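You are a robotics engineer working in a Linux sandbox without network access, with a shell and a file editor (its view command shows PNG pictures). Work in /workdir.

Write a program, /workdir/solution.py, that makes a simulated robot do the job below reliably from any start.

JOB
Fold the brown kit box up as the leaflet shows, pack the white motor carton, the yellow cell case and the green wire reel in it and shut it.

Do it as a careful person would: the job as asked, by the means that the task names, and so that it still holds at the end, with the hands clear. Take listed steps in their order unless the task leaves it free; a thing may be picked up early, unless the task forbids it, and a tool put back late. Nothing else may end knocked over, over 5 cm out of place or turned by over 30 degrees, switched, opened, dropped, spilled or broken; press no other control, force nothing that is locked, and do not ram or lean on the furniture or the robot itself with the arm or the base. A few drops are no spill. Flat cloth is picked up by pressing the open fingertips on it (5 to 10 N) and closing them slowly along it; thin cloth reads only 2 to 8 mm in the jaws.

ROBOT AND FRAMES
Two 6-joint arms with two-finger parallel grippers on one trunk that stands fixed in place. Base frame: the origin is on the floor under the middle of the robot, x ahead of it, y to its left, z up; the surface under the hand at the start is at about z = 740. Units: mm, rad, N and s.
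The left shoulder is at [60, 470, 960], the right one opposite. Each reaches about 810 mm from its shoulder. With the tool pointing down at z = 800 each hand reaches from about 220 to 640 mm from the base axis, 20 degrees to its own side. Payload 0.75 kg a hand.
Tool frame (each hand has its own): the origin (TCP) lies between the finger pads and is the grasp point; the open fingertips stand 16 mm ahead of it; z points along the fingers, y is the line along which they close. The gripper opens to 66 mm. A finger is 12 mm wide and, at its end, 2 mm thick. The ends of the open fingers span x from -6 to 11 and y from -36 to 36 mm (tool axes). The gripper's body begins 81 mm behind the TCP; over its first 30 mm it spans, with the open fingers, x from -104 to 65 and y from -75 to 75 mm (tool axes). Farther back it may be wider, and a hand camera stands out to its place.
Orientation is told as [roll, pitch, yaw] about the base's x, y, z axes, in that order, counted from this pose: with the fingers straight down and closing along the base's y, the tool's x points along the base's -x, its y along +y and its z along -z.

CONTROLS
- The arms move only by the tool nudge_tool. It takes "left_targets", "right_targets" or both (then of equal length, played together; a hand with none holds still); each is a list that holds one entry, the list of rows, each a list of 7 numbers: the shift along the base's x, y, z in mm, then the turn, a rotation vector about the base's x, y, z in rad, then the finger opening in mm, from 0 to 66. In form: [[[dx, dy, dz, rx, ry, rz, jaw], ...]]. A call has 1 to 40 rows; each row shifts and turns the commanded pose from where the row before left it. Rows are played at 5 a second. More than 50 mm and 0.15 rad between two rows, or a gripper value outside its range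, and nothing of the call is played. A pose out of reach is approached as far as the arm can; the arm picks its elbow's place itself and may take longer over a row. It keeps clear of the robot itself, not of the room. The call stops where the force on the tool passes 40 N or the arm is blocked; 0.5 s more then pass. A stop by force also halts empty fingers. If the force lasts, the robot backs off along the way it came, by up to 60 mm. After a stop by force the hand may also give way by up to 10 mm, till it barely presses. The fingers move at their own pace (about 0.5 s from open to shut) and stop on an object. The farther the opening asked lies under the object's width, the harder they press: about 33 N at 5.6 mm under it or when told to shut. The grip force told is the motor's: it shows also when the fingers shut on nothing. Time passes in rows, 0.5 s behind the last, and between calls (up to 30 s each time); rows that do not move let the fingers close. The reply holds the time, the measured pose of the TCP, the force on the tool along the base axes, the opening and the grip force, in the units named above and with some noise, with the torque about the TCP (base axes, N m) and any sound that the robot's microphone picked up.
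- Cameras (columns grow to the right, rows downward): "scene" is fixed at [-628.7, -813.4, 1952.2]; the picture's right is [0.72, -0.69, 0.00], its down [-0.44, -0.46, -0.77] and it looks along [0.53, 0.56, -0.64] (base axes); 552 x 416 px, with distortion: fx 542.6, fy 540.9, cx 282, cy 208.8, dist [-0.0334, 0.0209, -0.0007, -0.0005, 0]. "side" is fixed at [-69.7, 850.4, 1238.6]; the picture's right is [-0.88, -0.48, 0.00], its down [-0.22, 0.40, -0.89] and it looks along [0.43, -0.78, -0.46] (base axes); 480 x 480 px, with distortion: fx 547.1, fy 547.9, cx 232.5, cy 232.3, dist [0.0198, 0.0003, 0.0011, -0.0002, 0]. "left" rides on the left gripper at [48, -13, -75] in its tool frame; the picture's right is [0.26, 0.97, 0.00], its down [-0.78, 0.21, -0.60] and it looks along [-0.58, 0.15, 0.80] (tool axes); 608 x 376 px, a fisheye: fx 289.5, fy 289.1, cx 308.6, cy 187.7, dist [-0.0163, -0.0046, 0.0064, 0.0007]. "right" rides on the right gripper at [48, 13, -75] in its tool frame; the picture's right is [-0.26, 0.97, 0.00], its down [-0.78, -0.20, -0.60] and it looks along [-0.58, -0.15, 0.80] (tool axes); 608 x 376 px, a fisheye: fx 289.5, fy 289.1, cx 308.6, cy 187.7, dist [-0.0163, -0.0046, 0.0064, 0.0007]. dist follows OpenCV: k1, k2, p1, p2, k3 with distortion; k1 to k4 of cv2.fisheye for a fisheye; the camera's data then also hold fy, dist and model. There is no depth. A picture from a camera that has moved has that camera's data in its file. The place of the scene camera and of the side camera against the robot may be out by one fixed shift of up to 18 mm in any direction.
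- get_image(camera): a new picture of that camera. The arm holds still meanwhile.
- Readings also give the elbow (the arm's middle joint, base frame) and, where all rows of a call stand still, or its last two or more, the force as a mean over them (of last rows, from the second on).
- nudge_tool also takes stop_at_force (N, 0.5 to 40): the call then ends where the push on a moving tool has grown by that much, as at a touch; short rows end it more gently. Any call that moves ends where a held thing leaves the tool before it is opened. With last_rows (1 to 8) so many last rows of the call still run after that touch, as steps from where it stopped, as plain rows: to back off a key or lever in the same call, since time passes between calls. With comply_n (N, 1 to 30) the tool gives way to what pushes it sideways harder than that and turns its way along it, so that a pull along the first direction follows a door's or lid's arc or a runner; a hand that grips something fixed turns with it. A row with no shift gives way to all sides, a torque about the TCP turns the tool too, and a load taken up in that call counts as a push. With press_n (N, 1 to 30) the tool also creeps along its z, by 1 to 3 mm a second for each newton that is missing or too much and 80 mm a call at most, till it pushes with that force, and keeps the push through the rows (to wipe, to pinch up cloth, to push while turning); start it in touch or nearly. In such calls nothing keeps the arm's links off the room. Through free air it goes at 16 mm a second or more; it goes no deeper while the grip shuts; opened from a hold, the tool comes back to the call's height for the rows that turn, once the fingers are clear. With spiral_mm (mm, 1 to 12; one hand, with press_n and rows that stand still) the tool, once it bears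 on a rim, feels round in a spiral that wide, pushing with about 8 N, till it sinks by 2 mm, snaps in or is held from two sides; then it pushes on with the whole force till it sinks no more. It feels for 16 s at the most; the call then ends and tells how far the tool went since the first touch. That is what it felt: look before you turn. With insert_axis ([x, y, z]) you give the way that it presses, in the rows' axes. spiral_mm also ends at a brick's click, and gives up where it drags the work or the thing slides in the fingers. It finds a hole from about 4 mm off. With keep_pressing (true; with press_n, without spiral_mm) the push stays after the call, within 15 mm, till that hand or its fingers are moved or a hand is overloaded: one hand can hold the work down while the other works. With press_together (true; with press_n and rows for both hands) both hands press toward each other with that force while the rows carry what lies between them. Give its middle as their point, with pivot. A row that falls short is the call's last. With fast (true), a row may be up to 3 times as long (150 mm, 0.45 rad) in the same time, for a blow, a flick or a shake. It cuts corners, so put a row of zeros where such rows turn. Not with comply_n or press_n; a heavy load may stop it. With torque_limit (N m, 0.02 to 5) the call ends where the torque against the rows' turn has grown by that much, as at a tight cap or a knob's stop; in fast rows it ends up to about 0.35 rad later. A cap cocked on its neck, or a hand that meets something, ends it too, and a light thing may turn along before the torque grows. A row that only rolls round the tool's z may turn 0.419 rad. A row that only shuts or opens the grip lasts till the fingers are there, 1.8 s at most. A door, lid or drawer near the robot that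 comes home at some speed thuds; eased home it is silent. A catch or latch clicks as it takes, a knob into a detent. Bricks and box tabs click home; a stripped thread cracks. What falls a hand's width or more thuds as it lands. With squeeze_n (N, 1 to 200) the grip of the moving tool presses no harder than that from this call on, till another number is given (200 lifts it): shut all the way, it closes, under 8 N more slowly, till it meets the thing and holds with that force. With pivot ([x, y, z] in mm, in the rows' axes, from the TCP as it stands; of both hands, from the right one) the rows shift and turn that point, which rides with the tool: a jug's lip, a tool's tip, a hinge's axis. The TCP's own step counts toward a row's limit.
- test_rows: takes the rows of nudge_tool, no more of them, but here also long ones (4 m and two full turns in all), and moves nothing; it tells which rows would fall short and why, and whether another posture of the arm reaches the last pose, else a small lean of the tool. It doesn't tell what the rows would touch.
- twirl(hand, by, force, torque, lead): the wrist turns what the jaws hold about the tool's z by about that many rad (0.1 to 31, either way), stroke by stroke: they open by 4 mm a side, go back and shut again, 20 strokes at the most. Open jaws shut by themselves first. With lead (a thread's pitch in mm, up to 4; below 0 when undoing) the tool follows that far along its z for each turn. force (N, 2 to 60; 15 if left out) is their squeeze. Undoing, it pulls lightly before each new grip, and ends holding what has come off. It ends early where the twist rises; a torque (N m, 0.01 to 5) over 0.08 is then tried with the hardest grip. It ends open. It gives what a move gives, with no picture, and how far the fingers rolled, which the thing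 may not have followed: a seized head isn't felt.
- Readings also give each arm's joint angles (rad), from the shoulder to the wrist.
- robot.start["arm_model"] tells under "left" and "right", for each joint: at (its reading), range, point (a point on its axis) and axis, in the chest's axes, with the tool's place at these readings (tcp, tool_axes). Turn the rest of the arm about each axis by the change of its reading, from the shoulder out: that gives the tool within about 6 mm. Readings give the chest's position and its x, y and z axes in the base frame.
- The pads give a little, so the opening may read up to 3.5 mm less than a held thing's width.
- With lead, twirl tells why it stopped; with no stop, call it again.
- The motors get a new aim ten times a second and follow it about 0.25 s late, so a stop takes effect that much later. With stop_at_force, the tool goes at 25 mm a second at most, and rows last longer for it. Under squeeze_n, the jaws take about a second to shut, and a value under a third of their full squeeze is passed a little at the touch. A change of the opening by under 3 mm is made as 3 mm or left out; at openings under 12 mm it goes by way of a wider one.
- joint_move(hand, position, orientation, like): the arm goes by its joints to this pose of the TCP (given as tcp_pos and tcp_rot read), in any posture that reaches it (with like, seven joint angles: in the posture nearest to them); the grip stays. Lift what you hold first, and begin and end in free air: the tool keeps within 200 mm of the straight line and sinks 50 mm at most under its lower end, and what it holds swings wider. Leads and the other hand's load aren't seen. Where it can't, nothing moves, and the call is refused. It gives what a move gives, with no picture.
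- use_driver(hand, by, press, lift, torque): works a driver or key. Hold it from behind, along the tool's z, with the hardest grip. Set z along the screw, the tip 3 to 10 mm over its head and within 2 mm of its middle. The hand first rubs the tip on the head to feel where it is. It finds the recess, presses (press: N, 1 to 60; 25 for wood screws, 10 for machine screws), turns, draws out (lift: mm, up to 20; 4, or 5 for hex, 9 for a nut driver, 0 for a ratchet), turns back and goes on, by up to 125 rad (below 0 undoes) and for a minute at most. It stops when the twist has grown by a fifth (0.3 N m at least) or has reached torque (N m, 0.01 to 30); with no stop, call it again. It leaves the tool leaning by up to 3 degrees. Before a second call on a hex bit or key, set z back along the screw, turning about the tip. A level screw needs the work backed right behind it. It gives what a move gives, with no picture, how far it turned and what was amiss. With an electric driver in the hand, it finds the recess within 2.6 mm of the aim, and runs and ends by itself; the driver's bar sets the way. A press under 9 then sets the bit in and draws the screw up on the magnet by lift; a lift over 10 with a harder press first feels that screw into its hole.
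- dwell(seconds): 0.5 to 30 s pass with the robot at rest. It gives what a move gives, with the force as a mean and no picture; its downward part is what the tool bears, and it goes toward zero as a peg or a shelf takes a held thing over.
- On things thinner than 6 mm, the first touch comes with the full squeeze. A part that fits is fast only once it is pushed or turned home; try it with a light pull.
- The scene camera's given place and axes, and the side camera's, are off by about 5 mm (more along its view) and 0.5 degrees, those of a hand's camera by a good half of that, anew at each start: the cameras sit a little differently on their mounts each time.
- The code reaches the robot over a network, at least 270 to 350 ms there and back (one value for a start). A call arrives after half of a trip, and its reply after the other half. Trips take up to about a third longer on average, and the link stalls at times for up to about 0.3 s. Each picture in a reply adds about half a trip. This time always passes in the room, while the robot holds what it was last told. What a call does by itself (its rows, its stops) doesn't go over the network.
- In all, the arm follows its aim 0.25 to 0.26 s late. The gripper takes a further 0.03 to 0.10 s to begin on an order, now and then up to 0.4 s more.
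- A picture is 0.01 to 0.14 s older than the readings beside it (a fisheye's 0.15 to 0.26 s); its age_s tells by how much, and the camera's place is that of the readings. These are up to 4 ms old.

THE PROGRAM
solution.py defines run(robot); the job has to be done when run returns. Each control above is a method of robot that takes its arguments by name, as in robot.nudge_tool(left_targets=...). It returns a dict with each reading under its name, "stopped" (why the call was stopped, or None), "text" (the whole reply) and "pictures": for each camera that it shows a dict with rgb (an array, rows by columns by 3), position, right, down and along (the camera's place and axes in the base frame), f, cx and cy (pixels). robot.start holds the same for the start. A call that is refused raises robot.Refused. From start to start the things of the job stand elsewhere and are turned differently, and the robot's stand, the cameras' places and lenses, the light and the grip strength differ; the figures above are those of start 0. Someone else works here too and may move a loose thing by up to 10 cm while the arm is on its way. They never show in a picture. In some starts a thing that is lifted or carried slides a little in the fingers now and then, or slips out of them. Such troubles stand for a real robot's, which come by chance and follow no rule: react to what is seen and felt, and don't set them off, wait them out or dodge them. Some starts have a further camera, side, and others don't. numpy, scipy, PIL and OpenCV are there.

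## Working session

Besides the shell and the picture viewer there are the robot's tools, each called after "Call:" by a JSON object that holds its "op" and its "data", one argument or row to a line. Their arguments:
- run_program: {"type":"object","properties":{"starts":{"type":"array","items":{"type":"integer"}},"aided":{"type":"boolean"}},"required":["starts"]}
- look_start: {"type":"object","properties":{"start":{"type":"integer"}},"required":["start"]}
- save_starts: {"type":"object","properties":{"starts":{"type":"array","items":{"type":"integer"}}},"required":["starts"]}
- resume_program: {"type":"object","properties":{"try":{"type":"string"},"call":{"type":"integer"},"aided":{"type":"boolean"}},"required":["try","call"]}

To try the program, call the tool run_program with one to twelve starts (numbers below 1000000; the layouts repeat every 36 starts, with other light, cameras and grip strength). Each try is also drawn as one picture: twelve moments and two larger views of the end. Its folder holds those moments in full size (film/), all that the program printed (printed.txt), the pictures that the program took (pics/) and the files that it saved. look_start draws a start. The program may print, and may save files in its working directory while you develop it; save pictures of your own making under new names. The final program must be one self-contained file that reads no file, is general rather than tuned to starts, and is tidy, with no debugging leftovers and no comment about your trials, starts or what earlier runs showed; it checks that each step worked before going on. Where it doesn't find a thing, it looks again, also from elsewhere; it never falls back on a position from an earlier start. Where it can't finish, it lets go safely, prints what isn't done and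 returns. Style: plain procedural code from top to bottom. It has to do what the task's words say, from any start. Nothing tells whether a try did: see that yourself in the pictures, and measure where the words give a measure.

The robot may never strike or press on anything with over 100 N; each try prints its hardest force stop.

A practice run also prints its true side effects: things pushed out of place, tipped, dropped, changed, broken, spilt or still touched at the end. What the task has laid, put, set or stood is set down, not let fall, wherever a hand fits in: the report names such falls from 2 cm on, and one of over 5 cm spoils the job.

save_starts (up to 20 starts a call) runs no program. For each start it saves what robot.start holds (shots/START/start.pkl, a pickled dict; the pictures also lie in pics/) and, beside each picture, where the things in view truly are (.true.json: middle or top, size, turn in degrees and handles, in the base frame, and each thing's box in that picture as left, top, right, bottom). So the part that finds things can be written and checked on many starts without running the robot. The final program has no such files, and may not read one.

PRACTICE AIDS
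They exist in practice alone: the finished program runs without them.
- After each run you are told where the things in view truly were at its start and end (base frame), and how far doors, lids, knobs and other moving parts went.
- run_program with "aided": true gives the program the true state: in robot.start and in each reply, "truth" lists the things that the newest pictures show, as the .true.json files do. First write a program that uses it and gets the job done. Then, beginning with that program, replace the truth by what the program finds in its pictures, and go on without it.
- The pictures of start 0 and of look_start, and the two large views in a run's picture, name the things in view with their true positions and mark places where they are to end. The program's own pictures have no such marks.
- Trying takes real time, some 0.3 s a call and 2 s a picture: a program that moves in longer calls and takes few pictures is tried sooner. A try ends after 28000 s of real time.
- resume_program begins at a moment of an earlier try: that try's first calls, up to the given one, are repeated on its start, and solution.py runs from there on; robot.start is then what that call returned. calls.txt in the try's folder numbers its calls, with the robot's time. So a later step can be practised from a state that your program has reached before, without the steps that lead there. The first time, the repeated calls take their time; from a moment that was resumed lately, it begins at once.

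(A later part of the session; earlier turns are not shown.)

```bash
cd /workdir; sed -n 1104,1242p final.py; sed -n 1385,1570p final.py
```

```text
           squeeze_n=200)
    lift('right')


def on_lid(back, lid, along, outside=0):
    """A point so far along the lid and outside it, with the back wall and the lid at these angles."""
    c, s = heading(back + lid)
    return np.r_[0, [91.5, 1.5] + 49.1 * heading(back) + along * np.array([c, s]) + outside * np.array([s, -c])]


def tipped(point, angle):
    """A point of the tray, with the tray tipped about the foot of its front wall."""
    return turn('x', angle) @ np.add(point, [0, 93, 0]) - [0, 93, 0]


def on_wall(grip, z=22, jaw=0, angle=0):
    """A hand astride a wall of the tray, with the tray tipped by this angle."""
    _, spot, leaning, _ = GRIPS[grip]
    return pose(tipped([*spot, z], angle), turn('x', angle) @ lean(*leaning), jaw)


def take_wall(grip, squeeze):
    hand, _, _, thickness = GRIPS[grip]
    travel({hand: on_wall(grip, 75, 36)})
    keys = (58, 36), (40, 36), (28, 34), (22, 20), *[(22, 0)] * 5
    follow({hand: [on_wall(grip, z, jaw) for z, jaw in keys]}, squeeze_n=squeeze)
    if not 0.4 * thickness < gap(hand) < thickness + 5:
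        raise Trouble('the wall is not between the fingers')


def leave_wall(grip):
    follow({GRIPS[grip][0]: [on_wall(grip, z, 28) for z in (22, 22, 22, 40, 60, 85)]}, squeeze_n=200)


def raise_lid():
    """Tips the tray by its front wall so that a finger gets under the lid, and creases back wall and lid upward."""
    def under(angle, back, lid, clear=0):
        """The finger reaches well under the edge, which draws back as the lid's crease gives."""
        tilt = np.interp(angle + back + lid, [30, 80], [45, 35])
        slope = max(angle + back + lid, 114 - tilt)
        edge = tipped(on_lid(back, lid, 213, 1.5), angle)
        return pose(edge + np.r_[-10, (clear + 2) * heading(slope - 90) - 40 * heading(slope)], lean(-105, tilt, 90), 0)

    take_wall('upright', 22)
    follow({'left': [on_wall('upright', angle=angle) for angle in np.linspace(0, 22, 8)]})
    travel({'right': under(22, -6, -3, 35)}, 900)
    keys = between([(22, -6, -3, 35), (22, -6, -3, 0), (22, 6, 4, 0), (18, 22, 10, 0), (10, 42, 12, 0), (3, 66, 12, 0),
                    (0, 90, 14, 0), (0, 90, 28, 0), (0, 90, 41, 0)], 4)
    follow({'right': [under(*key) for key in keys], 'left': [on_wall('upright', angle=key[0]) for key in keys]})
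    call('dwell', seconds=2)
    BOX.update(back=38, lid=15)
    follow({'right': [under(0, *key) for key in between([(90, 41, 0), (72, 30, 0), (52, 18, 0), (44, 16, 45)], 4)]})
    lift('right')
    leave_wall('upright')


def at_lid(point, axes, jaw, push=(0, 0, 0)):
    """A pose given in the raised lid's frame."""
    raised = turn('x', BOX['back'] + BOX['lid'])
    return pose(on_lid(BOX['back'], BOX['lid'], 0) + raised @ point, raised @ axes, jaw, raised @ push)


def on_wing(name, along, slant, angle, radius, jaw):
    """The jaws round a wing that stands at this angle, the fingertips so far along its crease and so far from it."""
    s = 1 if name[-1] == '+' else -1
    folded = turn('y', -s * angle)
    return at_lid([82 * s, along, 0] + folded @ [s * radius, 0, 0], folded @ lean(-90 - s * slant, 90, -90 * s), jaw)


def pinch_wing(name, along, slant, angle, radius):
    """Closes the right fingers on a wing, coming from beyond its edge, and holds the lid a little higher."""
    travel({'right': on_wing(name, along, slant, angle, 62, 66)}, 1020)
    path = [on_wing(name, along, slant, angle, far, 66) for far in np.linspace(62, radius, 6)]
    BOX['back'] += 5    # pulled the other way, its creases would flatten
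    path += [on_wing(name, along, slant, angle, radius, jaw) for jaw in (60, 50, 35, 18, 0, 0, 0, 0, 0)]
    follow({'right': path}, squeeze_n=200)
    if not 1 < gap('right') < 8:
        raise Trouble(f'the {name} panel is not between the fingers')


def fold_wing(name, grip, peak):
    """Pinches a wing of the raised lid and turns it in, while the other hand bears on the front wall."""
    first = np.clip(BOX[name], 0, 70)
    pin('left', (40, -86), (180, 25, -90), 14, 53)
    pinch_wing(name, *grip, first, 20)
    follow({'right': [on_wing(name, *grip, angle, 20, 0) for angle in np.r_[np.linspace(first, peak, 34)[1:], peak]]})
    call('dwell', seconds=2)
    BOX[name] = 75
    follow({'right': [on_wing(name, *grip, angle, 20, 0) for angle in np.linspace(peak, 75, 14)[1:]]
            + [on_wing(name, *grip, 75, radius, 30) for radius in (20, 20, 30, 42, 56)]})
    for hand in SIDE:
        lift(hand, 70)


def fold_lid_flap(attempt):
    """The right hand holds the lid across its flat wing; the left pushes the flap round and shuts its jaws on both.

    Each further attempt pushes nearer to the crease, where the finger can't slip off the flap, and shuts farther.
    """
    def pushing(out, front, jaw, force=0):
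        """The front fingertip so far beyond the crease and before the lid.

        While it pushes, it keeps in line with the right hand's fingertips, else the lid would pivot between them.
        """
        tip = [np.interp(out, [-31, -13], [-26, -44]), 173 + out, front - jaw / 2]
        return at_lid(tip, lean(-131, 90, 90), jaw, force * unit(np.array([0, -front, out])))

    pinch_wing('wing-', 112, 75, 0, -30)
    scale, grip = 1 - 0.08 * attempt, max(10 - 3 * attempt, 1)
    arc = (27, -4, 0, 0), (26, 4, 10, 3), (23, 10, 20, 4), (19, 15, 28, 4), (10, 20, 36, 4), (0, 23, 38, 4)
    keys = [(54, -16, 0, 0), (27 * scale, -16, 0, 0),
            *[(out * scale, front * scale, jaw, force) for out, front, jaw, force in arc],
            (-12, 24, 38, 4), (-24, 26, 38, 3), (-30, 29, 34, 0), (-31, 18, 20, 0), *[(-31, grip - 1, grip, 0)] * 2]
    path = [pushing(*key) for key in between(keys, 3)]
    travel({'left': path[0]}, 1020)
    follow({'left': path, 'right': [(*aim('right'), 0, -step[3]) for step in path]}, squeeze_n=200)
    call('dwell', seconds=2)
    keys = [keys[-1][:3], (-31, 24, 30), (-31, 52, 66), (-20, 52, 66), (40, 52, 66)]
    follow({'left': [pushing(*key) for key in between(keys, 4)]})
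    BOX['flap'] = 94
    follow({'right': [on_wing('wing-', 112, 75, 0, radius, 56) for radius in (-30, -30, -30, -10, 10, 40, 66)]})
    for hand in SIDE:
        lift(hand, 70)


def slide_tray(goal):
    """Slides the tray by a wall within reach; by the front wall last, as each squeeze loosens its tabs a little."""
    grips = [grip for grip in ('side+', 'side-', 'front') if comfortable(GRIPS[grip][0], *on_wall(grip)[:2])]
    grip, path = (grips + ['front'])[0], []
    take_wall(grip, 12)
    for place in poses_between(dict(BOX), goal, 14):
        BOX.update(place)
        path.append(on_wall(grip))
    follow({GRIPS[grip][0]: path + path[-1:]})
    leave_wall(grip)


# ---------------------------------------------------------------- the items

# ---------------------------------------------------------------- shutting

def lower_lid():
    """Each hand forks a wing: the rear fingertip carries the lid over while the front one folds the wing in."""
    def fork(hand, back, lid, along, outside, x, toward, tilt, roll, squeeze=0):
        """The rear fingertip so far along the lid, outside it and to the side; the hand leans in from that side."""
        s = SIDE[hand]
        axes = turn('x', max(back + lid, 117) - 125) @ lean(90 + s * toward, tilt, s * roll)
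        rear = on_lid(back, lid, along, outside) + [s * x, 0, 0]
        return pose(rear + 30 * s * axes[:, 1], axes, 60, (-s * squeeze, 0, 0))

    def both(keys, steps):
        follow({hand: [fork(hand, *key) for key in between(keys, steps)] for hand in SIDE}, squeeze_n=200)

    back, lid = BOX['back'] - 2, min(BOX['lid'] - 2, 30)
    start = back, lid, 135, 13, 120, 82, 63, -94
    if BOX['lid'] < 33:
        rise = [(back, lid, 135, 13, 70, 82, 63, -94), (58, 22, 125, 13, 70, 94, 49, -88),
                (75, 25, 108, 6, 68, 108, 41, -86), (86, 26, 94, 3, 64, 108, 41, -72)]
        over = [(90, 27, 90), (90, 56, 90)]
    else:   # a lid that has sprung open again leans further, so its wings have to go in sooner
        rise, over = [(back, 38, 120, 13, 70, 94, 49, -88)], [(55, 44, 90), (65, 42, 93), (90, 40, 93), (90, 56, 90)]
    for hand in SIDE:
        travel({hand: fork(hand, *start)}, 900)
    both([start, *rise, (*over[0], 3, 58, 108, 41, -68)], 4)
    both([(*over[0], 3, x, 108, 41, -68, squeeze) for x, squeeze in ((58, 0), (46, 1), (34, 3))], 4)
    both([(*key, 3, 34, 108, 41, -68, 3) for key in over], 12)
    BOX.update(back=90, lid=71)
    both([(90, 56, 90, 3, 34, 108, 41, -68), (90, 56, 90, 3, 50, 108, 41, -66),
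          (90, 63, 102, 3, 54, 108, 41, -52), (90, 72, 115, 3, 54, 108, 41, -42),
          (90, 72, 115, 12, 62, 108, 41, -42), (90, 72, 115, 55, 85, 108, 41, -42)], 4)


def tuck_flap():
    """With one fingertip on the lid, the other pad steers the flap in behind the front wall; then it presses shut."""
    def at(lid, outside=0, clear=0, force=0):
        """The jaws open as the lid levels out, lest they pinch its end and hold it up."""
        _, y, z = on_lid(90, lid, 173)
        jaw = 52 + 4 * (lid > 71) + 10 * (lid > 80)
        z += 4.8 + clear - (jaw - 1.5 - outside) / np.tan(np.radians(lid))
        return pose([42, y + jaw / 2 - 1.5 - outside, z], lean(180, 42), jaw, (0, 0, -force))

    lid = min(BOX['lid'], 73)
    travel({'left': at(lid, 22, 35)}, 900)
    follow({'left': [at(lid, *key) for key in between([(22, 35), (20, 3), (5, 3), (-2, 2)], 3)]
            + [at(angle, -2, 0, 2) for angle in np.r_[lid:73:2, 73:81, 80]]
            + [at(angle, outside, 0, 3) for angle, outside in ((81, 7), (82, 8), (84, 8), (86, 8), (88, 8), (90, 8))]
            + [at(90, 8, 0, force) for force in (5, 7, 7, 7)]})
    BOX['lid'] = 89
    follow({'left': [at(90, outside, clear) for outside, clear in ((8, 0), (8, 8), (12, 25), (20, 50), (20, 70))]})


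def press_shut():
    """Presses the lid and then the front wall's top down; tells whether both lay as high as on a shut box."""
    def at(z, share=0):
        return world([40, y, z]), axes, 0, (0, 0, -force * share)

    axes, heights = eased('left', world([40, -86, 35]), turned(lean(180, 25, -90)))[1], []
    for y, force in ((-62, 9), (-86, 24)):
        travel({'left': at(80)}, TABLE + 85)
        follow({'left': [at(70), at(62), at(56), at(54, 0.3), at(53, 0.6), at(53, 0.8)] + [at(53, 1)] * 3},
               squeeze_n=200)
        heights.append(fingertips('left')[2])
        follow({'left': [at(53, 0.5), at(54), at(62), at(80)]})
    return heights[0] < 58 and heights[1] > 46


# ---------------------------------------------------------------- the job

def let_go():
    """Puts back what a hand carries, opens the fingers a little and lifts both hands clear."""
    for hand in SIDE:
        load, ARM[hand]['load'] = ARM[hand]['load'], None
        try:
            if load:
                travel({hand: (*load, 0)}, TABLE + 74)
            if aim(hand)[0][2] < TABLE + 220:
                lift(hand, 70, min(66, gap(hand) + 12))
        except Trouble as why:
            print(f'letting go with the {real(hand)} hand: {why}')


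def work(what, done, step, changed=(), tries=3):
    """Does a step, with a fresh look after each go, until the pictures show that it has worked."""
    for attempt in range(tries):
        if done():
            return
        try:
            step(attempt)
        except Trouble as why:
            print(f'{what}: {why}')
            let_go()
        look(*changed)
    if not done():
        raise Trouble(f'{what} did not work')


def bring_to(place, within=10):
    """Slides the box to a place, where it lies within the hands' reach and clear of the robot's stand."""
    slide, changed = (slide_tray, ['back']) if BOX['back'] > 28 else (drag_blank, [])
    try:
        work('sliding the box into place', lambda: lies_at(place, within), lambda _: slide(place), changed, 6)
    except Trouble:
        if not lies_at(place, 16):
            raise


def fold(place, what, done, step, changed, tries=4):
    """Like work, with the box brought to the place before each go."""
    work(what, done, lambda attempt: bring_to(place, 7 if attempt else 10) or step(attempt), changed, tries)


def fold_side(name):
    """Folds a side wall up, and goes on till it is seen to stand upright."""
    def step(attempt):
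        if attempt and name == 'side+' and BOX[name] < 20:  # the table's edge may have been in a finger's way
            bring_to({**WORK, 'x': WORK['x'] + 20 * (BOX['x'] < WORK['x'] + 10)}, 8)
        else:
            bring_to(WORK, 7 if attempt else 10)
        bend_side(name, overbend(92 if BOX[name] > 67 else 89), attempt)

    ears = [ear for ear in PANELS if PANELS[ear][0] == name]
    work(f'folding the {name} panel', lambda: BOX[name] > 84, step, [name] + ears, 12)


def fold_tray():
    """Side walls up, ears in, and the front wall rolled over its ears and locked."""
    for name in ('side+', 'side-'):
        fold_side(name)
    for name in ('front ear+', 'front ear-', 'back ear+', 'back ear-'):
        fold(FRONT_WORK, f'folding the {name} panel', lambda: BOX[name] > 78,
             lambda attempt: fold_ear(name, 155 + 4 * attempt), [name])
    fold(FRONT_WORK, 'rolling the front wall', lambda: BOX['front'] > 80 and BOX['top'] + BOX['inner'] > 165,
         lambda _: roll_front(), ['front'], 6)


def fold_lid():
    """Raises the lid, folds its wings and flap in and turns the tray round for packing."""
    def wing(name, grip):
        fold(LID_WORK, f'folding the {name} panel', lambda: BOX[name] > 66,
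             lambda attempt: fold_wing(name, grip, 130 + 2 * attempt), ['back', name])

    fold(WORK, 'raising the lid', lambda: BOX['back'] > 28, lambda _: raise_lid(), ['back'])
    wing('wing+', (135, 32))
    fold(LID_WORK, 'folding the flap', lambda: BOX['flap'] > 86, fold_lid_flap, ['back', 'flap'])
    wing('wing-', (96, 64))     # the hand has to pass below the folded flap
    bring_to(TRAY)


def shut():
    """Lowers the lid with its wings inside, tucks the flap in and presses it shut."""
    def step(attempt):
        LINK['pressed'] = False
        if BOX['back'] > 80 and BOX['lid'] > 84:
            LINK['pressed'] = press_shut()
        elif BOX['back'] > 80 and BOX['lid'] > 60:
            tuck_flap()
        elif BOX['back'] > 80:
            BOX.update(back=48, lid=40)
        else:
            bring_to({**TRAY, 'x': TRAY['x'] + 8 * min(attempt, 2)}, 7)   # the stand may have been in a hand's way
            lower_lid()

    def is_shut():
        """The lid lay low under the finger, it has stayed down, and it hides every item."""
        return LINK['pressed'] and BOX['back'] > 80 and BOX['lid'] >= 86 and len(unpacked()) == len(ITEMS)

    work('shutting the lid', is_shut, step, ['back'], 9)
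    travel({'left': post('left')})


def run(robot):
    LINK.update(robot=robot, reply=robot.start, heard='', packed=False, pressed=False)
    take_over(1)
    try:
        clear_the_way(calibrate())
        fold_tray()
        fold_lid()
        pack()
        shut()
        print('The box is folded, packed and shut.')
    except Trouble as why:
        let_go()
        print(f'Not done: {why}.')
```

```bash
cd /workdir; cat dev/flaplook.py; echo ------; cat dev/flapscore.py; echo ------; cat dev/mkres.sh; echo -----; cat dev/wrapper.py; echo ----; cat dev/l.sh; echo ---; cat dev/flapres.py; ls dev | head -150
```

```text
import sys,pickle,glob,copy; sys.path.insert(0,'/workdir/dev')
import numpy as np, cv2, off
F=off.load()
def cases(pattern):
    for d in sorted(glob.glob('/workdir/runs/'+pattern+'/rec.pkl')):
        rec=pickle.load(open(d,'rb'))
        for i,x in enumerate(rec):
            if x['kind']=='look' and 'flap' in x['changed']:
                pics=[]
                for y in rec[:i][::-1]:
                    if y['kind'] in('look','mark'): break
                    if y['kind']=='pic': pics.insert(0,y)
                yield d.split('/')[-2],rec,x,pics
if __name__=='__main__':
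    for name,rec,x,pics in cases(sys.argv[1]):
        print(name,x['n'],len(pics),'seen',round(x['after']['flap']),'true',round(x['true']['flap']),'flap' in x['fresh'])
------
import sys; sys.path.insert(0,'/workdir/dev')
from flaplook import *
def views_of(rec,pics):
    marks=[y for y in rec if y['kind']=='mark']; out=[]
    for y in pics:
        st=y['st']; F.LINK['mirror']=st['mirror']; F.ARM.clear(); F.ARM.update(copy.deepcopy(st['ARM']))
        for h in F.SIDE: F.ARM[h]['brightest']=marks[0]['bright'][h]
        hand=[h for h in F.SIDE if F.real(h)==y['cam']][0]
        out.append(F.filtered(F.make_view(hand,{**y['pic'],'rgb':cv2.imdecode(y['pic']['rgb'],1)})))
    return out
if __name__=='__main__':
  for name,rec,x,pics in cases(sys.argv[1]):
    if len(pics)<6: continue
    v=views_of(rec,pics[-6:]); F.BOX.clear(); F.BOX.update(x['before']); b=dict(x['after'])
    A=np.arange(0,104,3.); S=np.array([[F.match_score([w],{**b,'flap':a},'flap') for a in A] for w in v]); s=S.sum(0)
    lo=A<50; i=np.argmax(np.where(lo,s,-99)); j=np.argmax(np.where(A>80,s,-99))
    print(name,x['n'],'true',round(x['true']['flap']),'seen',round(b['flap']),f'low {A[i]:.0f}:{s[i]:.0f}',np.round(S[:,i]).astype(int),f'high {A[j]:.0f}:{s[j]:.0f}',np.round(S[:,j]).astype(int))
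    if len(sys.argv)>2:
        off.sheet([off.overlay(F,w,w['rgb'],{**b,'flap':x['true']['flap']},1) for w in v],2)
------
# sh dev/mkres.sh RUN CALL names 'code'
cat > /workdir/solution.py <<F
import sys; sys.path.insert(0,'/workdir/dev')
import harness
harness.angles=lambda b,t=None:' '.join(f"{n}={b[n]:.0f}"+(f"/{t[n]:.0f}" if t else '') for n in '$3'.split(','))
def run(robot): harness.go(robot,'',('$1',$2),lambda: harness.ex('''
$4
'''))
F
-----
import sys; sys.path.insert(0,'/workdir/dev')
import harness
def run(robot): harness.go(robot,'')
----
# log of a run without free moves: sh dev/l.sh RUN|- [regex] [lo hi]
python - "$@" <<'P'
import sys,glob,re
d=sorted(glob.glob('/workdir/runs/*'))[-1] if sys.argv[1]=='-' else glob.glob("/workdir/runs/*"+sys.argv[1].replace("/","_start")+("" if "/" in sys.argv[1] else "_*"))[0]
pat=sys.argv[2] if len(sys.argv)>2 else '.'; lo=int(sys.argv[3]) if len(sys.argv)>3 else 0; hi=int(sys.argv[4]) if len(sys.argv)>4 else 99999; print('==',d[14:])
for l in open(d+'/log.txt'):
    w=l.split()
    if not w or not re.search(pat,l) or (w[0].isdigit() and (not lo<=int(w[0])<=hi or (w[1]=='go' and 'go' not in pat and 'stopped' not in l and 'REFUSED' not in l))): continue
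    print(re.sub(r'\.0\b','',l.rstrip()).replace('the force on the tool passed its limit','force')[:int(__import__("os").environ.get("W",230))])
P
---
import sys,os; sys.path.insert(0,'/workdir/dev')
import harness, numpy as np
F=harness.F; H=harness.H
def ang(b,t=None):
    s=' '.join(f"{n}={b[n]:.0f}"+(f"/{t[n]:.0f}" if t else '') for n in('back','lid','flap'))
    if t is None:
        p,R=F.tip_pose('left',F.joints('left')); o=H['off']; bb={**b,'x':b['x']+o[0],'y':b['y']+o[1]}
        q=F.local(p,bb)-F.on_lid(b['back'],b['lid'],173); q=q@F.turn('x',b['back']+b['lid']); q[2]+=F.gap('left')/2
        s+=f" X={q[0]:.0f} out={q[1]:.0f} front={q[2]:.0f} r={np.hypot(q[1],q[2]):.0f} a={np.degrees(np.arctan2(q[2],q[1])):.0f} g={F.gap('left'):.0f}"
    return s
harness.angles=ang
SPLIT=SPLITVALUE
CALL={'76':440,'79':497,'80':439,'74':415}
def run(robot): harness.go(robot,'',('142',CALL[os.getcwd().split('t')[-1]]),lambda: harness.ex('''
pw=pinch_wing
def pinch_wing(*a):
    pw(*a); H['split']=%d
fo=follow
def follow(paths,**k):
    try: return fo(paths,**k)
    finally:
        if len(paths)>1: H['split']=0
if H is not None and %d:
    cl=call
    def call(c,**k):
        r=cl(c,**k)
        if c=='nudge_tool' and H.get('split') and r['stopped']: raise SystemError('stop')
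        return r
try:
    fold(LID_WORK, 'folding the flap', lambda: BOX['flap'] > 86, lambda attempt: fold_lid_flap(10), ['back', 'flap'], 1)
except SystemError: pass
'''%(SPLIT,SPLIT)))
N
__pycache__
ang.sh
base.py
boxm.py
cache.py
cal2.py
cal3.py
cal4.py
cal5.py
cam.py
coll.py
crop.py
ctl.py
dry.py
dry2.py
dry3.py
e.py
e1.py
e2.py
ed.py
ev.py
ev.sh
evb.py
fing.py
fk1.py
fk2.py
fk3.py
fl_eval.py
flaplook.py
flapres.py
flapscore.py
flatfit.py
fpred.py
fr.py
harness.py
it.py
it2.py
l.sh
l2.sh
l3.sh
layouts.py
lb.py
lb2.py
lb3.py
lg.py
ll.sh
looks.py
mk_flaps.py
mkres.sh
mock.py
off.py
ov.py
p6_old.txt
pins2.py
pins3.py
pinsearch.py
prim.py
prim_055.py
prim_old.py
reach.py
resid.py
resume_wrapper_445.py
rf.py
rob.py
s.sh
sf.py
sf2.py
sheet.py
sight.pkl
solution_resume_backup.py
src_141
src_cand149
src_ctx12
src_ctx13
src_ctx14
src_ctx15
src_ctx16
src_ctx17
src_ctx18
src_ctx19
src_ctx22
src_ctx24
src_good121
t.py
trim.py
trim2.py
trim3.py
trim4.py
trim5.py
trim6.py
wrapper.py
ws.py
x1.py
x13.py
x20.py
x23.py
```

```bash
cd /workdir; time python dev/flapscore.py '1[45]*' 2>&1 | cut -c1-170
```

```text
140_start14 588 true 96 seen 91 low 30:12 [1 3 6 2 0 0] high 96:60 [ 3 24  3 27  0  3]
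140_start17 444 true 96 seen 91 low 33:6 [-1  2  5  1 -1  0] high 96:60 [ 3 26  3 26  0  1]
140_start2 456 true 95 seen 90 low 48:14 [0 1 3 4 6 0] high 96:57 [ 0 27  3 26  0  1]
140_start20 576 true 98 seen 94 low 42:6 [ 1  4 -2  4 -1  0] high 99:70 [ 4 28  4 32  0  2]
140_start28 491 true 94 seen 94 low 0:13 [ 1 -2 11  2  1  0] high 96:56 [ 1 30  1 18  0  6]
140_start33 497 true 97 seen 91 low 48:8 [0 3 0 2 3 0] high 93:57 [ 0 28  1 27  0  0]
140_start35 530 true 96 seen 95 low 0:19 [ 3  1 11  3  2 -2] high 99:56 [ 2 27  3 22  0  2]
140_start5 563 true 95 seen 91 low 33:17 [ 2  3 11  2 -1  0] high 96:70 [ 2 30  3 31  0  4]
142_start74 446 true 98 seen 97 low 48:9 [-1  2  2  4  2  0] high 102:68 [ 3 27  5 28  0  4]
142_start76 469 true 29 seen 30 low 30:71 [ 1 18 26 17  8  1] high 102:41 [ 1 17  3 20  0  1]
142_start79 526 true 27 seen 26 low 27:71 [ 3 16 28 10 11  2] high 102:30 [ 2 15  2  9  0  2]
142_start80 470 true 29 seen 30 low 33:55 [ 2 11 25 10  4  3] high 99:26 [ 2 11  1 11  0  2]
144_start76 527 true 100 seen 99 low 15:-1 [ 1  0 -3  0  0  0] high 102:52 [ 3 30  5 13  0  2]
145_start79 526 true 94 seen 91 low 30:9 [ 1  2  7 -1  0  0] high 96:43 [ 2 18  2 17  0  4]
146_start80 470 true 95 seen 94 low 0:10 [ 0 -1  9  3  1 -1] high 99:57 [ 2 28  3 20  0  3]
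147_start76 471 true 98 seen 96 low 48:0 [ 0  2 -7  2  3  0] high 99:47 [ 1 23  4 18  0  0]
148_start74 446 true 96 seen 96 low 0:10 [-1  0  6  4  1 -1] high 102:67 [ 3 26  5 28  0  5]
154_start118 653 true 19 seen 86 low 21:37 [ 4  1 23  1  3  5] high 102:48 [ 2 17  3 24  0  2]
real	0m19.387s
user	0m18.615s
sys	0m0.360s
```

```bash
cd /workdir; W=200 sh dev/l.sh 154/118 "." 620 660; cat dev/harness.py
```

```text
== 154_start118
test says every row is in reach
    left [-1.5 2.5 -1.4 1.9 38.4 28.7] [5.1 -0.2 -3.1] [-0.3 -2.4 -12.1]
    right [16.4 6.3 -4.1 -24.1 12.4 10] [4.6 1.2 3.4] [0 -9.2 10.3]
    left [-1.5 2.5 -1.3 1.9 38.4 28.6] [5.1 -0.2 -3.1] [-0.3 -2.4 -12.1]
    right [16.5 6.2 -3.9 -24 12.4 10.3] [4.6 1.2 3.4] [0 -9.2 10.3]
624 LOOK ('back', 'wing+') [427.8 -13 115.3] err [-5.7 0.3 0.2] front=91/89? top=86/88 inner=94/92? back=40/41 lid=18/17 side+=92/91 fear+=90/90 bear+=88/88 wing+=72/73 side-=92/91 fear-=90/90 bear-=8
628 pinch_wing:1179 r [-51.3 176.8 137.9] d[0.7 -0.2 1.9] r[-0.4 -0.1 0.1] F[-1 0 1] g1.9
632 fold_lid_flap:1219 l [-30.3 205 183.5] d[-4.3 18 18.9] r[0.3 2.2 -2.1] F[4 5 9] g10 | r [-52.2 172.4 136.2] d[-0.2 -4.6 0.2] r[0.3 -0.4 -1] F[3 -3 -2] g2.2
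635 fold_lid_flap:1222 l [-44.1 206 236.9] d[-0.1 0.1 2.2] r[-0.1 -0.1 -0.1] F[0 -0 -5] g65.9
637 fold_lid_flap:1224 r [-147 176.6 135.8] d[1 -0.4 -0.2] r[-0.5 -0.3 -0.2] F[1 5 2] g55.9
639 fold_lid_flap:1226 l [-44.2 206.3 306.4] d[-0.2 0.4 1.7] r[-0.2 0.2 -0.2] F[13 -5 -4] g65.9
641 fold_lid_flap:1226 r [-148.3 176.6 206.2] d[-0.3 -0.4 0.1] r[-0.1 -0.3 -0] F[2 1 -5] g55.9
653 LOOK ('back', 'flap') [444.7 -20.1 112] err [-5.8 0.1 0.3] front=91/89? top=86/88 inner=94/92? back=40/38 lid=17/18 flap=86/19 side+=92/91 fear+=90/90 bear+=88/88 wing+=70/73 side-=92/91 fear-=90/
657 take_wall:1129 l [86.9 -29.5 19.9] d[0.4 0.5 -2.1] r[0 -0 -0.3] F[-4 -0 5] g2.2
659 slide_tray:1237 l [87.1 -31.4 21.5] d[0.6 -1.4 -0.5] r[0.2 -0.1 -0.2] F[-12 -2 -5] g2.2
wall 739 t 1575.3
"""dev wrapper round the final program: logging, truth, resume. MODE: 'truth' replaces what look() finds."""
import sys,pickle,glob,copy,time,traceback; sys.path.insert(0,'/workdir/dev')
import numpy as np, cv2, off, boxm
F=off.load(); H=dict(n=0,rec=[],true=None,items={},pics=0); T0=time.time()
NAMES={'wire reel':'green wire reel','motor carton':'white motor carton','cell case':'yellow cell case'}
OLD={n:n.replace('front ear','fear').replace('back ear','bear') for n in list(F.PANELS)[1:]}
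def log(*a):
    with open('log.txt','a') as f: print(*a,file=f)
def f1(v,n=1): return '['+' '.join(f'{a:.{n}f}' for a in v)+']'
def state(): return copy.deepcopy(dict(ARM={h:{k:v for k,v in a.items() if k!='brightest'} for h,a in F.ARM.items()},BOX=F.BOX,ITEM=F.ITEM,mirror=F.LINK['mirror'],true=H['true'],items=H['items'],off=H.get('off'),seen=F.LINK.get('seen')))
def true_box():
    b=H['true']; m=F.LINK['mirror']
    if not b: return None
    sw=lambda n:n if m>0 or n[-1] not in'+-' else n[:-1]+('-' if n[-1]=='+' else '+')
    return dict(x=b['x'],y=b['y']*m,yaw=np.degrees(b['yaw']) if m>0 else 180-np.degrees(b['yaw']),**{n:np.degrees(b.get(OLD[sw(n)],0)) for n in OLD})
def true_item(n):
    t=H['items'].get(n); m=F.LINK['mirror']; return t and np.array([t['centre'][0],t['centre'][1]*m,t['yaw']*m,t['centre'][2],t['tilt']])
def fresh(n): return OLD[n if F.LINK['mirror']>0 or n[-1] not in'+-' else n[:-1]+('-' if n[-1]=='+' else '+')] in H['fresh']
def take_truth(r):
    if 'truth' in r:
        T={t['name']:t for t in r['truth']}; H['true']=boxm.box_from_truth(T,H['true']); H['T']=T; H.setdefault('fresh',set()).update(k for k,v in boxm.TN.items() if 'brown kit box '+v in T)
        H['items'].update({n:T[m] for n,m in NAMES.items() if m in T})
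def where():
    f=[x for x in traceback.extract_stack() if x.filename.endswith('final.py') and x.name not in('call','follow','travel','lift','work','take_picture','both_pictures','<lambda>','<listcomp>','both')]
    return (f[-1].name+':'+str(f[-1].lineno)) if f else '-'
class Proxy:
    def __init__(s,robot): s.r=robot; s.start=robot.start; s.Refused=robot.Refused
    def nudge_tool(s,**kw):
        k=H.get('split'); keys=[a for a in kw if a.endswith('_targets')]; n=len(kw[keys[0]][0])
        if not k or any(x.name in('travel','pin','lift') for x in traceback.extract_stack()[-5:]): return s.one(**kw)
        text=''
        for i in range(0,n,k):
            r=s.one(**{**kw,**{a:[kw[a][0][i:i+k]] for a in keys}}); text+=r['text']; s.get_image(H.get('cam','scene')); t=true_box(); log('      row',min(i+k,n),f1([t['x'],t['y'],t['yaw']%360]),angles(t))
            if r['stopped']: break
        return {**r,'text':text}
    def one(s,**kw):
        try: r=s.r.nudge_tool(**kw)
        except s.Refused as e: H['n']+=1; log(H['n'],where(),'REFUSED',str(e)[:200]); raise
        H['n']+=1; F.LINK['reply']=r; out=[]; tb=true_box() if 0 else F.BOX; B=F.turn('z',tb.get('yaw',0))
        for h in F.SIDE:
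            if F.real(h)+'_targets' in kw:
                p,R=F.tip_pose(h,F.joints(h)); a,Ra=F.aim(h); f=np.array(r[F.real(h)+'_force'])*[1,F.LINK['mirror'],1]
                out.append(f"{h[0]} {f1(F.local(p) if F.BOX else p)} d{f1((p-a)@B)} r{f1(np.degrees(F.rotvec(R@Ra.T))@B)} F{f1(f@B,0)} g{F.gap(h)}")
        extra=[l for l in r['text'].split('\n') if l and not l.startswith(('t:','left_','right_','chest','left joints','right joints','stop'))]
        free=any(x.name=='travel' for x in traceback.extract_stack()[-6:])
        log(H['n'],('go ' if free else '')+where(),' | '.join(out),(r['stopped'] or '')[:90],extra or '')
        H['rec'].append(dict(kind='move',n=H['n'],free=free,at=where(),r={k:v for k,v in r.items() if k not in('pictures','truth')},hands=[h for h in F.SIDE if F.real(h)+'_targets' in kw],st=state())); return r
    def test_rows(s,**kw):
        r=s.r.test_rows(**kw); H['n']+=1
        if r.get('heard'): log(H['n'],'HEARD in test',r['heard'])
        if 'fall short' in r['text']: log(H['n'],where(),'TEST',r['text'][:300])
        elif not H.get('shown'): H['shown']=1; log('test says',r['text'][:300])
        return r
    def dwell(s,**kw): H['n']+=1; return s.r.dwell(**kw)
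    def get_image(s,camera):
        r=s.r.get_image(camera=camera); H['n']+=1; take_truth(r); p=dict(r['pictures'][camera]); p['rgb']=cv2.imencode('.png',p['rgb'])[1]
        H['rec'].append(dict(kind='pic',n=H['n'],cam=camera,at=where(),pic=p,st=state(),box=true_box(),items={n:true_item(n) for n in NAMES})); return r
def angles(b,t=None): return ' '.join(f"{OLD[n]}={b[n]:.0f}"+(f"/{t[n]:.0f}"+'?'*(not fresh(n)) if t else '') for n in OLD if abs(b[n])>3 or t and abs(t[n])>3)
def checkpoint():
    H['rec'].append(dict(kind='mark',n=H['n'],st=state(),bright={h:F.ARM[h]['brightest'] for h in F.SIDE} if not any(x['kind']=='mark' for x in H['rec']) else None,r={k:v for k,v in F.LINK['reply'].items() if k not in('pictures','truth')}))
def install(mode):
    look0,cal0,solve0,find0=F.look,F.calibrate,F.solve_calibration,F.find_item
    def look(*c):
        before=dict(F.BOX); seen=dict(F.LINK['seen']); H['fresh']=set(); v=look0(*c); t=true_box(); b=F.BOX
        H['rec'].append(dict(kind='look',n=H['n'],before=before,after=dict(b),changed=c,true=t,fresh=[n for n in OLD if fresh(n)],seen=seen))
        if t:
            log(H['n'],'LOOK',c,f1([t['x'],t['y'],t['yaw']%360]),'err',f1([b['x']-t['x'],b['y']-t['y'],F.wrapped(b['yaw']-t['yaw'])]),angles(b,t))
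            if 'truth' in mode:
                o=H.get('off',np.zeros(2)); e=np.array([b['x']-t['x'],b['y']-t['y']])-o; b.update({n:t[n] for n in OLD if fresh(n)})
                if np.abs(e).max()>5 or abs(F.wrapped(b['yaw']-t['yaw']))>2: log('   LOOK pose replaced'); b.update(x=t['x']+o[0],y=t['y']+o[1],yaw=t['yaw'])
                F.LINK['seen']=dict(b)
        else: log(H['n'],'LOOK',c,f1([b['x'],b['y'],b['yaw']%360]),angles(b))
        checkpoint(); return v
    def solve(views):
        r=solve0(views); t=true_box(); b=F.BOX
        log(H['n'],'CAL',len(views),' '.join(f'{h[0]}{m:.1f}' for h,m in r),'err',t and f1([b['x']-t['x'],b['y']-t['y'],F.wrapped(b['yaw']-t['yaw'])]))
        if t: H['off']=np.array([b['x']-t['x'],b['y']-t['y']])
        for h in F.SIDE: c=F.ARM[h]['calibration']; log('   ',h,f1(c[:6]*1000),f1(c[6:9]),f1(c[9:]*1000))
        return r
    def find(view,name,*a):
        p,s=find0(view,name,*a); t=true_item(name)
        if a: log(H['n'],'ITEM',name,f1(p),f'{s:.2f}','true',t is not None and f1(t))
        return p,s
    def glance(h):
        b0=dict(F.BOX)
        try: glance0(h)
        finally:
            t=true_box(); b=F.BOX; o=H.get('off',np.zeros(2))
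            log(H['n'],'GLANCE',h,'moved',f1([b[k]-b0[k] for k in('x','y','yaw')]),'err',t and f1([b['x']-t['x']-o[0],b['y']-t['y']-o[1],F.wrapped(b['yaw']-t['yaw'])]))
    glance0=F.glance; F.glance=glance
    F.look,F.solve_calibration,F.find_item=look,solve,find
def go(robot,mode='',run=None,then=None):
    """run: folder number to resume from (at the robot's current call); then: what to do instead of F.run"""
    install(mode); P=Proxy(robot); take_truth(robot.start)
    try:
        if robot.start['t']>0 and run:
            rec=pickle.load(open(glob.glob(f"/workdir/runs/{run[0]}_start{__import__(chr(111)+chr(115)).getcwd().split(chr(116))[-1]}/rec.pkl")[0],'rb')); marks=[x for x in rec if x['kind']=='mark']; x=[x for x in marks if x['n']==run[1]][-1]; st=x['st']
            F.LINK.update(robot=P,reply=x['r'],heard='',packed=False,pressed=False,mirror=st['mirror']); F.ARM.update(st['ARM']); F.BOX.update(st['BOX']); F.ITEM.update(st['ITEM']); H.update(n=run[1],true=st['true'],items=st['items'],off=st['off']); F.LINK['seen']=st['seen']
            for h in F.SIDE: F.ARM[h]['brightest']=marks[0]['bright'][h]
            checkpoint(); then()
        elif then: F.LINK.update(robot=P,reply=robot.start,heard='',packed=False,pressed=False); F.take_over(1); then()
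        else: F.run(P)
    except F.Trouble as e: log('TROUBLE',e); print('trouble',e)
    except Exception: log(traceback.format_exc()); raise
    finally: log('wall',round(time.time()-T0),'t',F.LINK['reply']['t']); pickle.dump(H['rec'],open('rec.pkl','wb'))
def T(tag,names=('front','top','inner','front ear+','front ear-'),cam='scene'):
    F.LINK['robot'].get_image(cam); t=true_box(); log('   T',tag,f1([t['x'],t['y'],t['yaw']%360]),' '.join(f'{t[n]:.0f}' for n in names))
def ex(code): F.__dict__.update(T=T,H=H,log=log,checkpoint=checkpoint,f1=f1,true_box=true_box); exec(compile(code,'final.py','exec'),F.__dict__)
```

```bash
cd /workdir; ls -d runs/14[0-9]* runs/15* | tr '\n' ' ' | sed 's/runs\///g'; echo; for d in runs/1[345]*; do [ -f $d/log.txt ] && grep -H "press_shut" $d/log.txt | grep -v " go " | awk 'NR%2==1' | sed 's/runs\///; s/\/log.txt//; s/ r\[.*F\[/ F[/' | cut -c1-120; done | tail -70
```

```text
140_start14 140_start17 140_start2 140_start20 140_start28 140_start33 140_start35 140_start5 141_start72 141_start73 141_start74 141_start75 141_start76 141_start77 141_start78 141_start79 141_start80 141_start81 142_start74 142_start76 142_start79 142_start80 143_start76 144_start76 145_start79 146_start80 147_start76 148_start74 149_start82 149_start83 149_start84 149_start85 149_start86 149_start87 149_start88 149_start89 149_start90 149_start91 150_start100 150_start101 150_start102 150_start103 150_start92 150_start93 150_start94 150_start95 150_start96 150_start97 150_start98 150_start99 151_start104 151_start105 151_start106 151_start107 151_start108 151_start109 151_start110 151_start111 151_start112 151_start113 151_start114 151_start115 152_start109 152_start97 153_start116 153_start117 153_start118 153_start119 153_start120 153_start121 153_start122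 153_start123 153_start124 153_start125 154_start118 
132_start1:614 press_shut:1437 l [42.8 -60.5 45.5] d[2.8 1.5 -7.5] F[-2 -1 8] g0.0  
132_start1:620 press_shut:1437 l [42.3 -86.4 51.8] d[2.3 -0.4 -1.2] F[3 7 27] g0.0  
132_start12:616 press_shut:1437 l [42.6 -61.0 44.4] d[2.6 1.0 -8.6] F[-2 -1 5] g0.0  
132_start12:622 press_shut:1437 l [42.5 -87.1 50.2] d[2.5 -1.1 -2.8] F[2 9 23] g0.0  
132_start24:607 press_shut:1437 l [43.3 -60.9 44.9] d[3.3 1.1 -8.1] F[5 6 5] g0.0  
132_start24:613 press_shut:1437 l [41.4 -85.6 50.0] d[1.4 0.4 -3.0] F[-4 -3 25] g0.0  
132_start33:612 press_shut:1437 l [39.2 -62.1 53.3] d[-0.8 -0.1 0.3] F[-2 -3 13] g0.0  
132_start33:618 press_shut:1437 l [39.6 -87.1 52.7] d[-0.4 -1.1 -0.3] F[-5 -6 26] g0.0  
132_start35:699 press_shut:1437 l [43.9 -61.2 44.8] d[3.9 0.8 -8.2] F[5 8 5] g0.0  
132_start35:705 press_shut:1437 l [42.3 -87.8 50.6] d[2.3 -1.8 -2.4] F[4 8 24] g0.0  
132_start9:732 press_shut:1437 l [42.4 -60.2 44.0] d[2.4 1.8 -9.0] F[2 4 4] g0.0  
132_start9:738 press_shut:1437 l [42.4 -85.6 49.0] d[2.4 0.4 -4.0] F[-3 -3 23] g0.0  
140_start14:735 press_shut:1440 l [41.6 -61.0 45.9] d[1.6 1.0 -7.1] F[-0 1 7] g0.0  
140_start14:741 press_shut:1440 l [42.1 -86.3 51.4] d[2.1 -0.3 -1.6] F[6 12 22] g0.0  
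140_start17:591 press_shut:1440 l [41.7 -60.7 45.5] d[1.7 1.3 -7.5] F[-1 -2 6] g0.0  
140_start17:597 press_shut:1440 l [41.8 -86.3 50.2] d[1.8 -0.3 -2.8] F[2 5 26] g0.0  
140_start2:603 press_shut:1440 l [42.5 -60.7 44.8] d[2.5 1.3 -8.2] F[5 8 6] g0.0  
140_start2:609 press_shut:1440 l [40.8 -85.8 49.5] d[0.8 0.2 -3.5] F[-4 -3 28] g0.0  
140_start20:723 press_shut:1440 l [42.9 -60.0 44.1] d[2.9 2.0 -8.9] F[-2 -4 10] g0.0  
140_start20:729 press_shut:1440 l [42.0 -86.2 50.6] d[2.0 -0.2 -2.4] F[-7 -8 28] g0.0  
140_start28:638 press_shut:1440 l [42.1 -59.6 45.0] d[2.1 2.4 -8.0] F[-0 1 5] g0.0  
140_start28:644 press_shut:1440 l [43.7 -87.3 50.9] d[3.7 -1.3 -2.1] F[4 7 25] g0.0  
140_start33:683 press_shut:1440 l [41.8 -60.5 45.2] d[1.8 1.5 -7.8] F[-3 -5 7] g0.0  
140_start33:689 press_shut:1440 l [42.6 -87.0 50.0] d[2.6 -1.0 -3.0] F[2 6 24] g0.0  
140_start35:677 press_shut:1440 l [42.6 -60.5 44.7] d[2.6 1.5 -8.3] F[4 6 6] g0.0  
140_start35:683 press_shut:1440 l [41.3 -85.9 50.2] d[1.3 0.1 -2.8] F[2 6 25] g0.0  
140_start5:710 press_shut:1440 l [41.9 -61.7 45.5] d[1.9 0.3 -7.5] F[1 1 8] g0.0  
140_start5:716 press_shut:1440 l [42.7 -86.5 51.3] d[2.7 -0.5 -1.7] F[8 16 24] g0.0  
154_start118:816 press_shut:1445 l [40.1 -62.2 54.1] d[0.1 -0.2 1.1] F[-2 -2 11] g0.0  
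154_start118:822 press_shut:1445 l [41.1 -87.7 53.4] d[1.1 -1.7 0.4] F[-3 -3 27] g0.0  
```

```bash
cd /workdir; for d in runs/14* runs/15*; do [ -f $d/log.txt ] && grep -H "fold_lid_flap.* | r " $d/log.txt | grep -v " go " | tail -2 | sed 's/runs\///; s/\/log.txt//; s/ r\[[^]]*\]//g; s/fold_lid_flap:[0-9]*//' | cut -c1-170; done
```

```text
140_start14:567  l [-27.7 188.9 170.4] d[-1.7 3.8 5.0] F[4 -2 2] g10.6 | r [-51.8 174.5 139.9] d[0.2 -1.1 3.2] F[0 3 3] g2.3  
140_start17:423  l [-27.2 188.0 170.2] d[-1.2 1.3 5.4] F[6 -2 3] g10.4 | r [-51.3 176.2 138.3] d[0.7 -0.5 2.1] F[0 1 1] g1.9  
140_start2:435  l [-27.7 191.7 168.2] d[-1.7 2.9 4.0] F[8 -2 1] g10.3 | r [-51.4 177.9 135.8] d[0.6 -0.2 -0.0] F[1 2 1] g1.8  
140_start20:553  l [-27.4 188.5 166.9] d[-1.4 0.3 2.6] F[3 -2 -0] g10.6 | r [-51.6 177.4 138.6] d[0.4 -0.4 2.7] F[1 -0 -1] g1.9 stopped in row 39 (left hand): the held th
140_start20:555  l [-27.5 188.8 166.3] d[-1.5 0.6 2.0] F[-13 4 -2] g10.3 | r [-50.9 177.6 137.1] d[1.1 -0.2 1.3] F[1 -1 4] g1.9  
140_start28:468  l [-27.4 192.6 168.5] d[-1.4 3.0 4.7] F[-3 2 0] g6.8 | r [-51.7 177.3 138.5] d[0.3 -1.5 3.1] F[0 -1 0] g1.8 stopped in row 37 (left hand): the held thing
140_start28:470  l [-27.3 192.5 166.8] d[-1.3 2.9 3.1] F[-0 0 4] g10.2 | r [-51.6 178.9 135.7] d[0.4 0.1 0.2] F[3 -3 3] g1.8  
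140_start33:474  l [-25.8 195.6 165.6] d[0.2 2.1 3.6] F[-2 1 1] g10.7 | r [-52.1 181.2 135.3] d[-0.1 -0.4 1.2] F[1 -1 -0] g2.1 stopped in row 38 (left hand): the held thi
140_start33:476  l [-25.7 195.1 164.7] d[0.3 1.5 2.7] F[11 -1 3] g10.5 | r [-52.1 181.3 135.1] d[-0.1 -0.3 0.9] F[-2 -3 -7] g2.1  
140_start35:507  l [-27.0 189.5 169.6] d[-1.0 3.3 4.7] F[-0 -0 -1] g6.6 | r [-51.8 175.1 139.2] d[0.2 -1.3 2.9] F[1 0 1] g2.0 stopped in row 38 (right hand): the held thi
140_start35:509  l [-27.0 189.0 168.4] d[-1.0 2.8 3.5] F[-4 4 5] g10.1 | r [-52.0 176.6 136.6] d[0.0 0.2 0.3] F[1 -3 3] g2.0  
140_start5:542  l [-27.8 192.2 169.4] d[-1.8 3.1 5.3] F[10 -3 1] g10.6 | r [-52.3 177.0 137.4] d[-0.3 -1.4 1.7] F[0 1 2] g1.9  
142_start74:423  l [-28.0 191.7 170.4] d[-2.0 4.1 5.7] F[4 -1 -0] g11.5 | r [-51.5 176.8 138.6] d[0.5 -0.5 2.4] F[-0 -1 1] g2.0 stopped in row 37 (left hand): the held th
142_start74:425  l [-27.4 190.4 166.4] d[-1.4 2.8 1.7] F[-7 4 3] g11.8 | r [-51.8 176.9 136.3] d[0.2 -0.4 0.1] F[5 -7 5] g2.0  
142_start76:448  l [-26.3 195.8 166.4] d[-0.3 3.2 4.0] F[9 -2 3] g9.0 | r [-54.0 177.5 136.8] d[-2.0 -3.6 2.4] F[-1 -0 -1] g1.9  
142_start79:505  l [-26.6 188.9 168.3] d[-0.6 2.2 3.4] F[6 -1 1] g10.3 | r [-52.7 174.2 139.8] d[-0.7 -2.4 3.4] F[-0 -1 2] g1.8  
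142_start80:447  l [-25.3 190.7 163.8] d[0.7 2.9 -0.8] F[4 -2 -0] g10.5 | r [-52.4 174.9 138.3] d[-0.4 -2.5 2.1] F[-0 2 -0] g1.9 stopped in row 37 (left hand): the held t
142_start80:449  l [-26.1 190.4 164.7] d[-0.1 2.6 0.2] F[-7 4 0] g10.4 | r [-52.4 176.7 137.0] d[-0.4 -0.7 0.9] F[1 -4 2] g1.9  
143_start76:520  l [-27.8 195.9 164.4] d[-1.8 3.3 2.1] F[9 -2 3] g9.9 | r [-53.3 179.1 136.4] d[-1.3 -2.0 2.0] F[0 2 2] g1.9  
143_start76:522  l [-27.8 195.9 164.4] d[-1.8 3.3 2.1] F[7 -2 2] g9.9 | r [-53.3 179.1 136.4] d[-1.3 -2.0 2.0] F[-1 1 2] g1.9  
144_start76:503  l [-27.2 195.2 164.9] d[-1.2 2.6 2.6] F[8 -3 1] g9.6 | r [-52.3 179.9 137.3] d[-0.3 -1.1 2.9] F[0 0 2] g1.9  
144_start76:505  l [-27.2 195.2 164.9] d[-1.2 2.6 2.6] F[8 -3 2] g9.6 | r [-52.3 180.0 137.0] d[-0.3 -1.1 2.6] F[0 0 2] g1.9  
145_start79:505  l [-26.6 189.8 169.9] d[-0.6 3.1 5.0] F[8 -4 3] g13.8 | r [-51.7 175.3 139.7] d[0.3 -1.3 3.4] F[-0 -0 1] g1.8  
146_start80:447  l [-26.3 190.2 164.2] d[-0.3 2.4 -0.3] F[1 -0 0] g11.1 | r [-52.2 175.4 139.0] d[-0.2 -2.0 2.9] F[1 1 0] g1.9 stopped in row 37 (left hand): the held thi
146_start80:449  l [-25.6 190.3 163.3] d[0.4 2.5 -1.2] F[-11 4 0] g10.5 | r [-51.2 176.3 137.4] d[0.8 -1.2 1.3] F[1 -5 4] g1.9  
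147_start76:448  l [-26.5 194.6 166.0] d[-0.5 1.9 3.7] F[-5 1 -0] g9.9 | r [-52.9 179.3 136.9] d[-0.9 -1.7 2.6] F[0 1 2] g1.9 stopped in row 37 (left hand): the held thin
147_start76:450  l [-25.4 196.3 162.8] d[0.6 3.6 0.5] F[5 0 4] g9.6 | r [-51.9 180.4 135.2] d[0.1 -0.7 0.8] F[-0 -3 2] g1.9  
148_start74:423  l [-27.6 190.2 170.4] d[-1.6 2.6 5.7] F[-2 0 0] g11.1 | r [-51.6 175.8 139.0] d[0.4 -1.5 2.7] F[1 -0 1] g2.0 stopped in row 37 (left hand): the held thin
148_start74:425  l [-27.7 192.6 167.7] d[-1.7 4.9 3.0] F[-2 3 5] g10.8 | r [-51.7 177.2 136.7] d[0.3 -0.1 0.4] F[2 -3 2] g2.0  
154_start118:632  l [-30.3 205.0 183.5] d[-4.3 18.0 18.9] F[4 5 9] g10.0 | r [-52.2 172.4 136.2] d[-0.2 -4.6 0.2] F[3 -3 -2] g2.2  
```

```bash
cd /workdir; W=260 sh dev/l.sh 132/33 "LOOK|tuck|press" 560 640; ls runs/132_start33 runs/153_start118; cat runs/132_start33/printed.txt
```

```text
== 132_start33
569 LOOK () [458 11.2 90.7] err [-2.1 3.3 -0.1] front=90/89? top=94/87 inner=82/92? back=40/40? lid=17/16 flap=92/12 side+=91/91 fear+=88/90 bear+=88/88 wing+=71/73 side-=92/92 fear-=89/90 bear-=87/88 wing-=71/73
594 LOOK ('back',) [464.9 11 90] err [-1 4.1 0.2] front=90/89? top=94/87? inner=82/92? back=90/90 lid=70/68 flap=92/12 side+=91/91 fear+=88/90 bear+=88/90 wing+=91/89 side-=92/91 fear-=89/90 bear-=87/90 wing-=91/90
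598 tuck_flap:1421 l [41.3 -58.7 57.1] d[-0.7 -0.7 1.7] r[-0.3 -0.1 -0] F[2 2 10] g65.9
600 tuck_flap:1426 l [41.9 -71.8 128.3] d[-0.1 -1.8 2.9] r[-0.3 0.2 0.5] F[-0 -0 -4] g65.9
608 LOOK ('back',) [465.5 10.3 89.7] err [-2.2 3.1 0.5] front=90/89? top=94/87 inner=82/92? back=91/90 lid=90/88 flap=92/12? side+=91/91 fear+=88/90 bear+=88/90 wing+=88/88 side-=92/91 fear-=89/90 bear-=87/90 wing-=75/88
612 press_shut:1437 l [39.2 -62.1 53.3] d[-0.8 -0.1 0.3] r[-0.3 0 -0.2] F[-2 -3 13] g0
614 press_shut:1440 l [39 -62.3 82.3] d[-1 -0.3 2.3] r[-0.4 0.2 0] F[0 1 -4] g0
618 press_shut:1437 l [39.6 -87.1 52.7] d[-0.4 -1.1 -0.3] r[-0.5 -0.5 -0.4] F[-5 -6 26] g0
620 press_shut:1440 l [39.1 -88.3 82.9] d[-0.9 -2.3 2.9] r[-0.4 0.2 0.1] F[-0 1 -5] g0
628 LOOK ('back',) [465.5 10.3 89.7] err [-2.3 3.1 0.4] front=90/89? top=94/88 inner=82/92? back=91/90 lid=90/88 flap=92/12? side+=91/91 fear+=88/90 bear+=88/90 wing+=87/88 side-=92/91 fear-=89/90 bear-=87/90 wing-=75/88
runs/132_start33:
calls.txt
film
film.png
log.txt
pics
printed.txt
rec.pkl
solution.py

runs/153_start118:
calls.txt
film
film.png
pics
printed.txt
solution.py
The box is folded, packed and shut.
```

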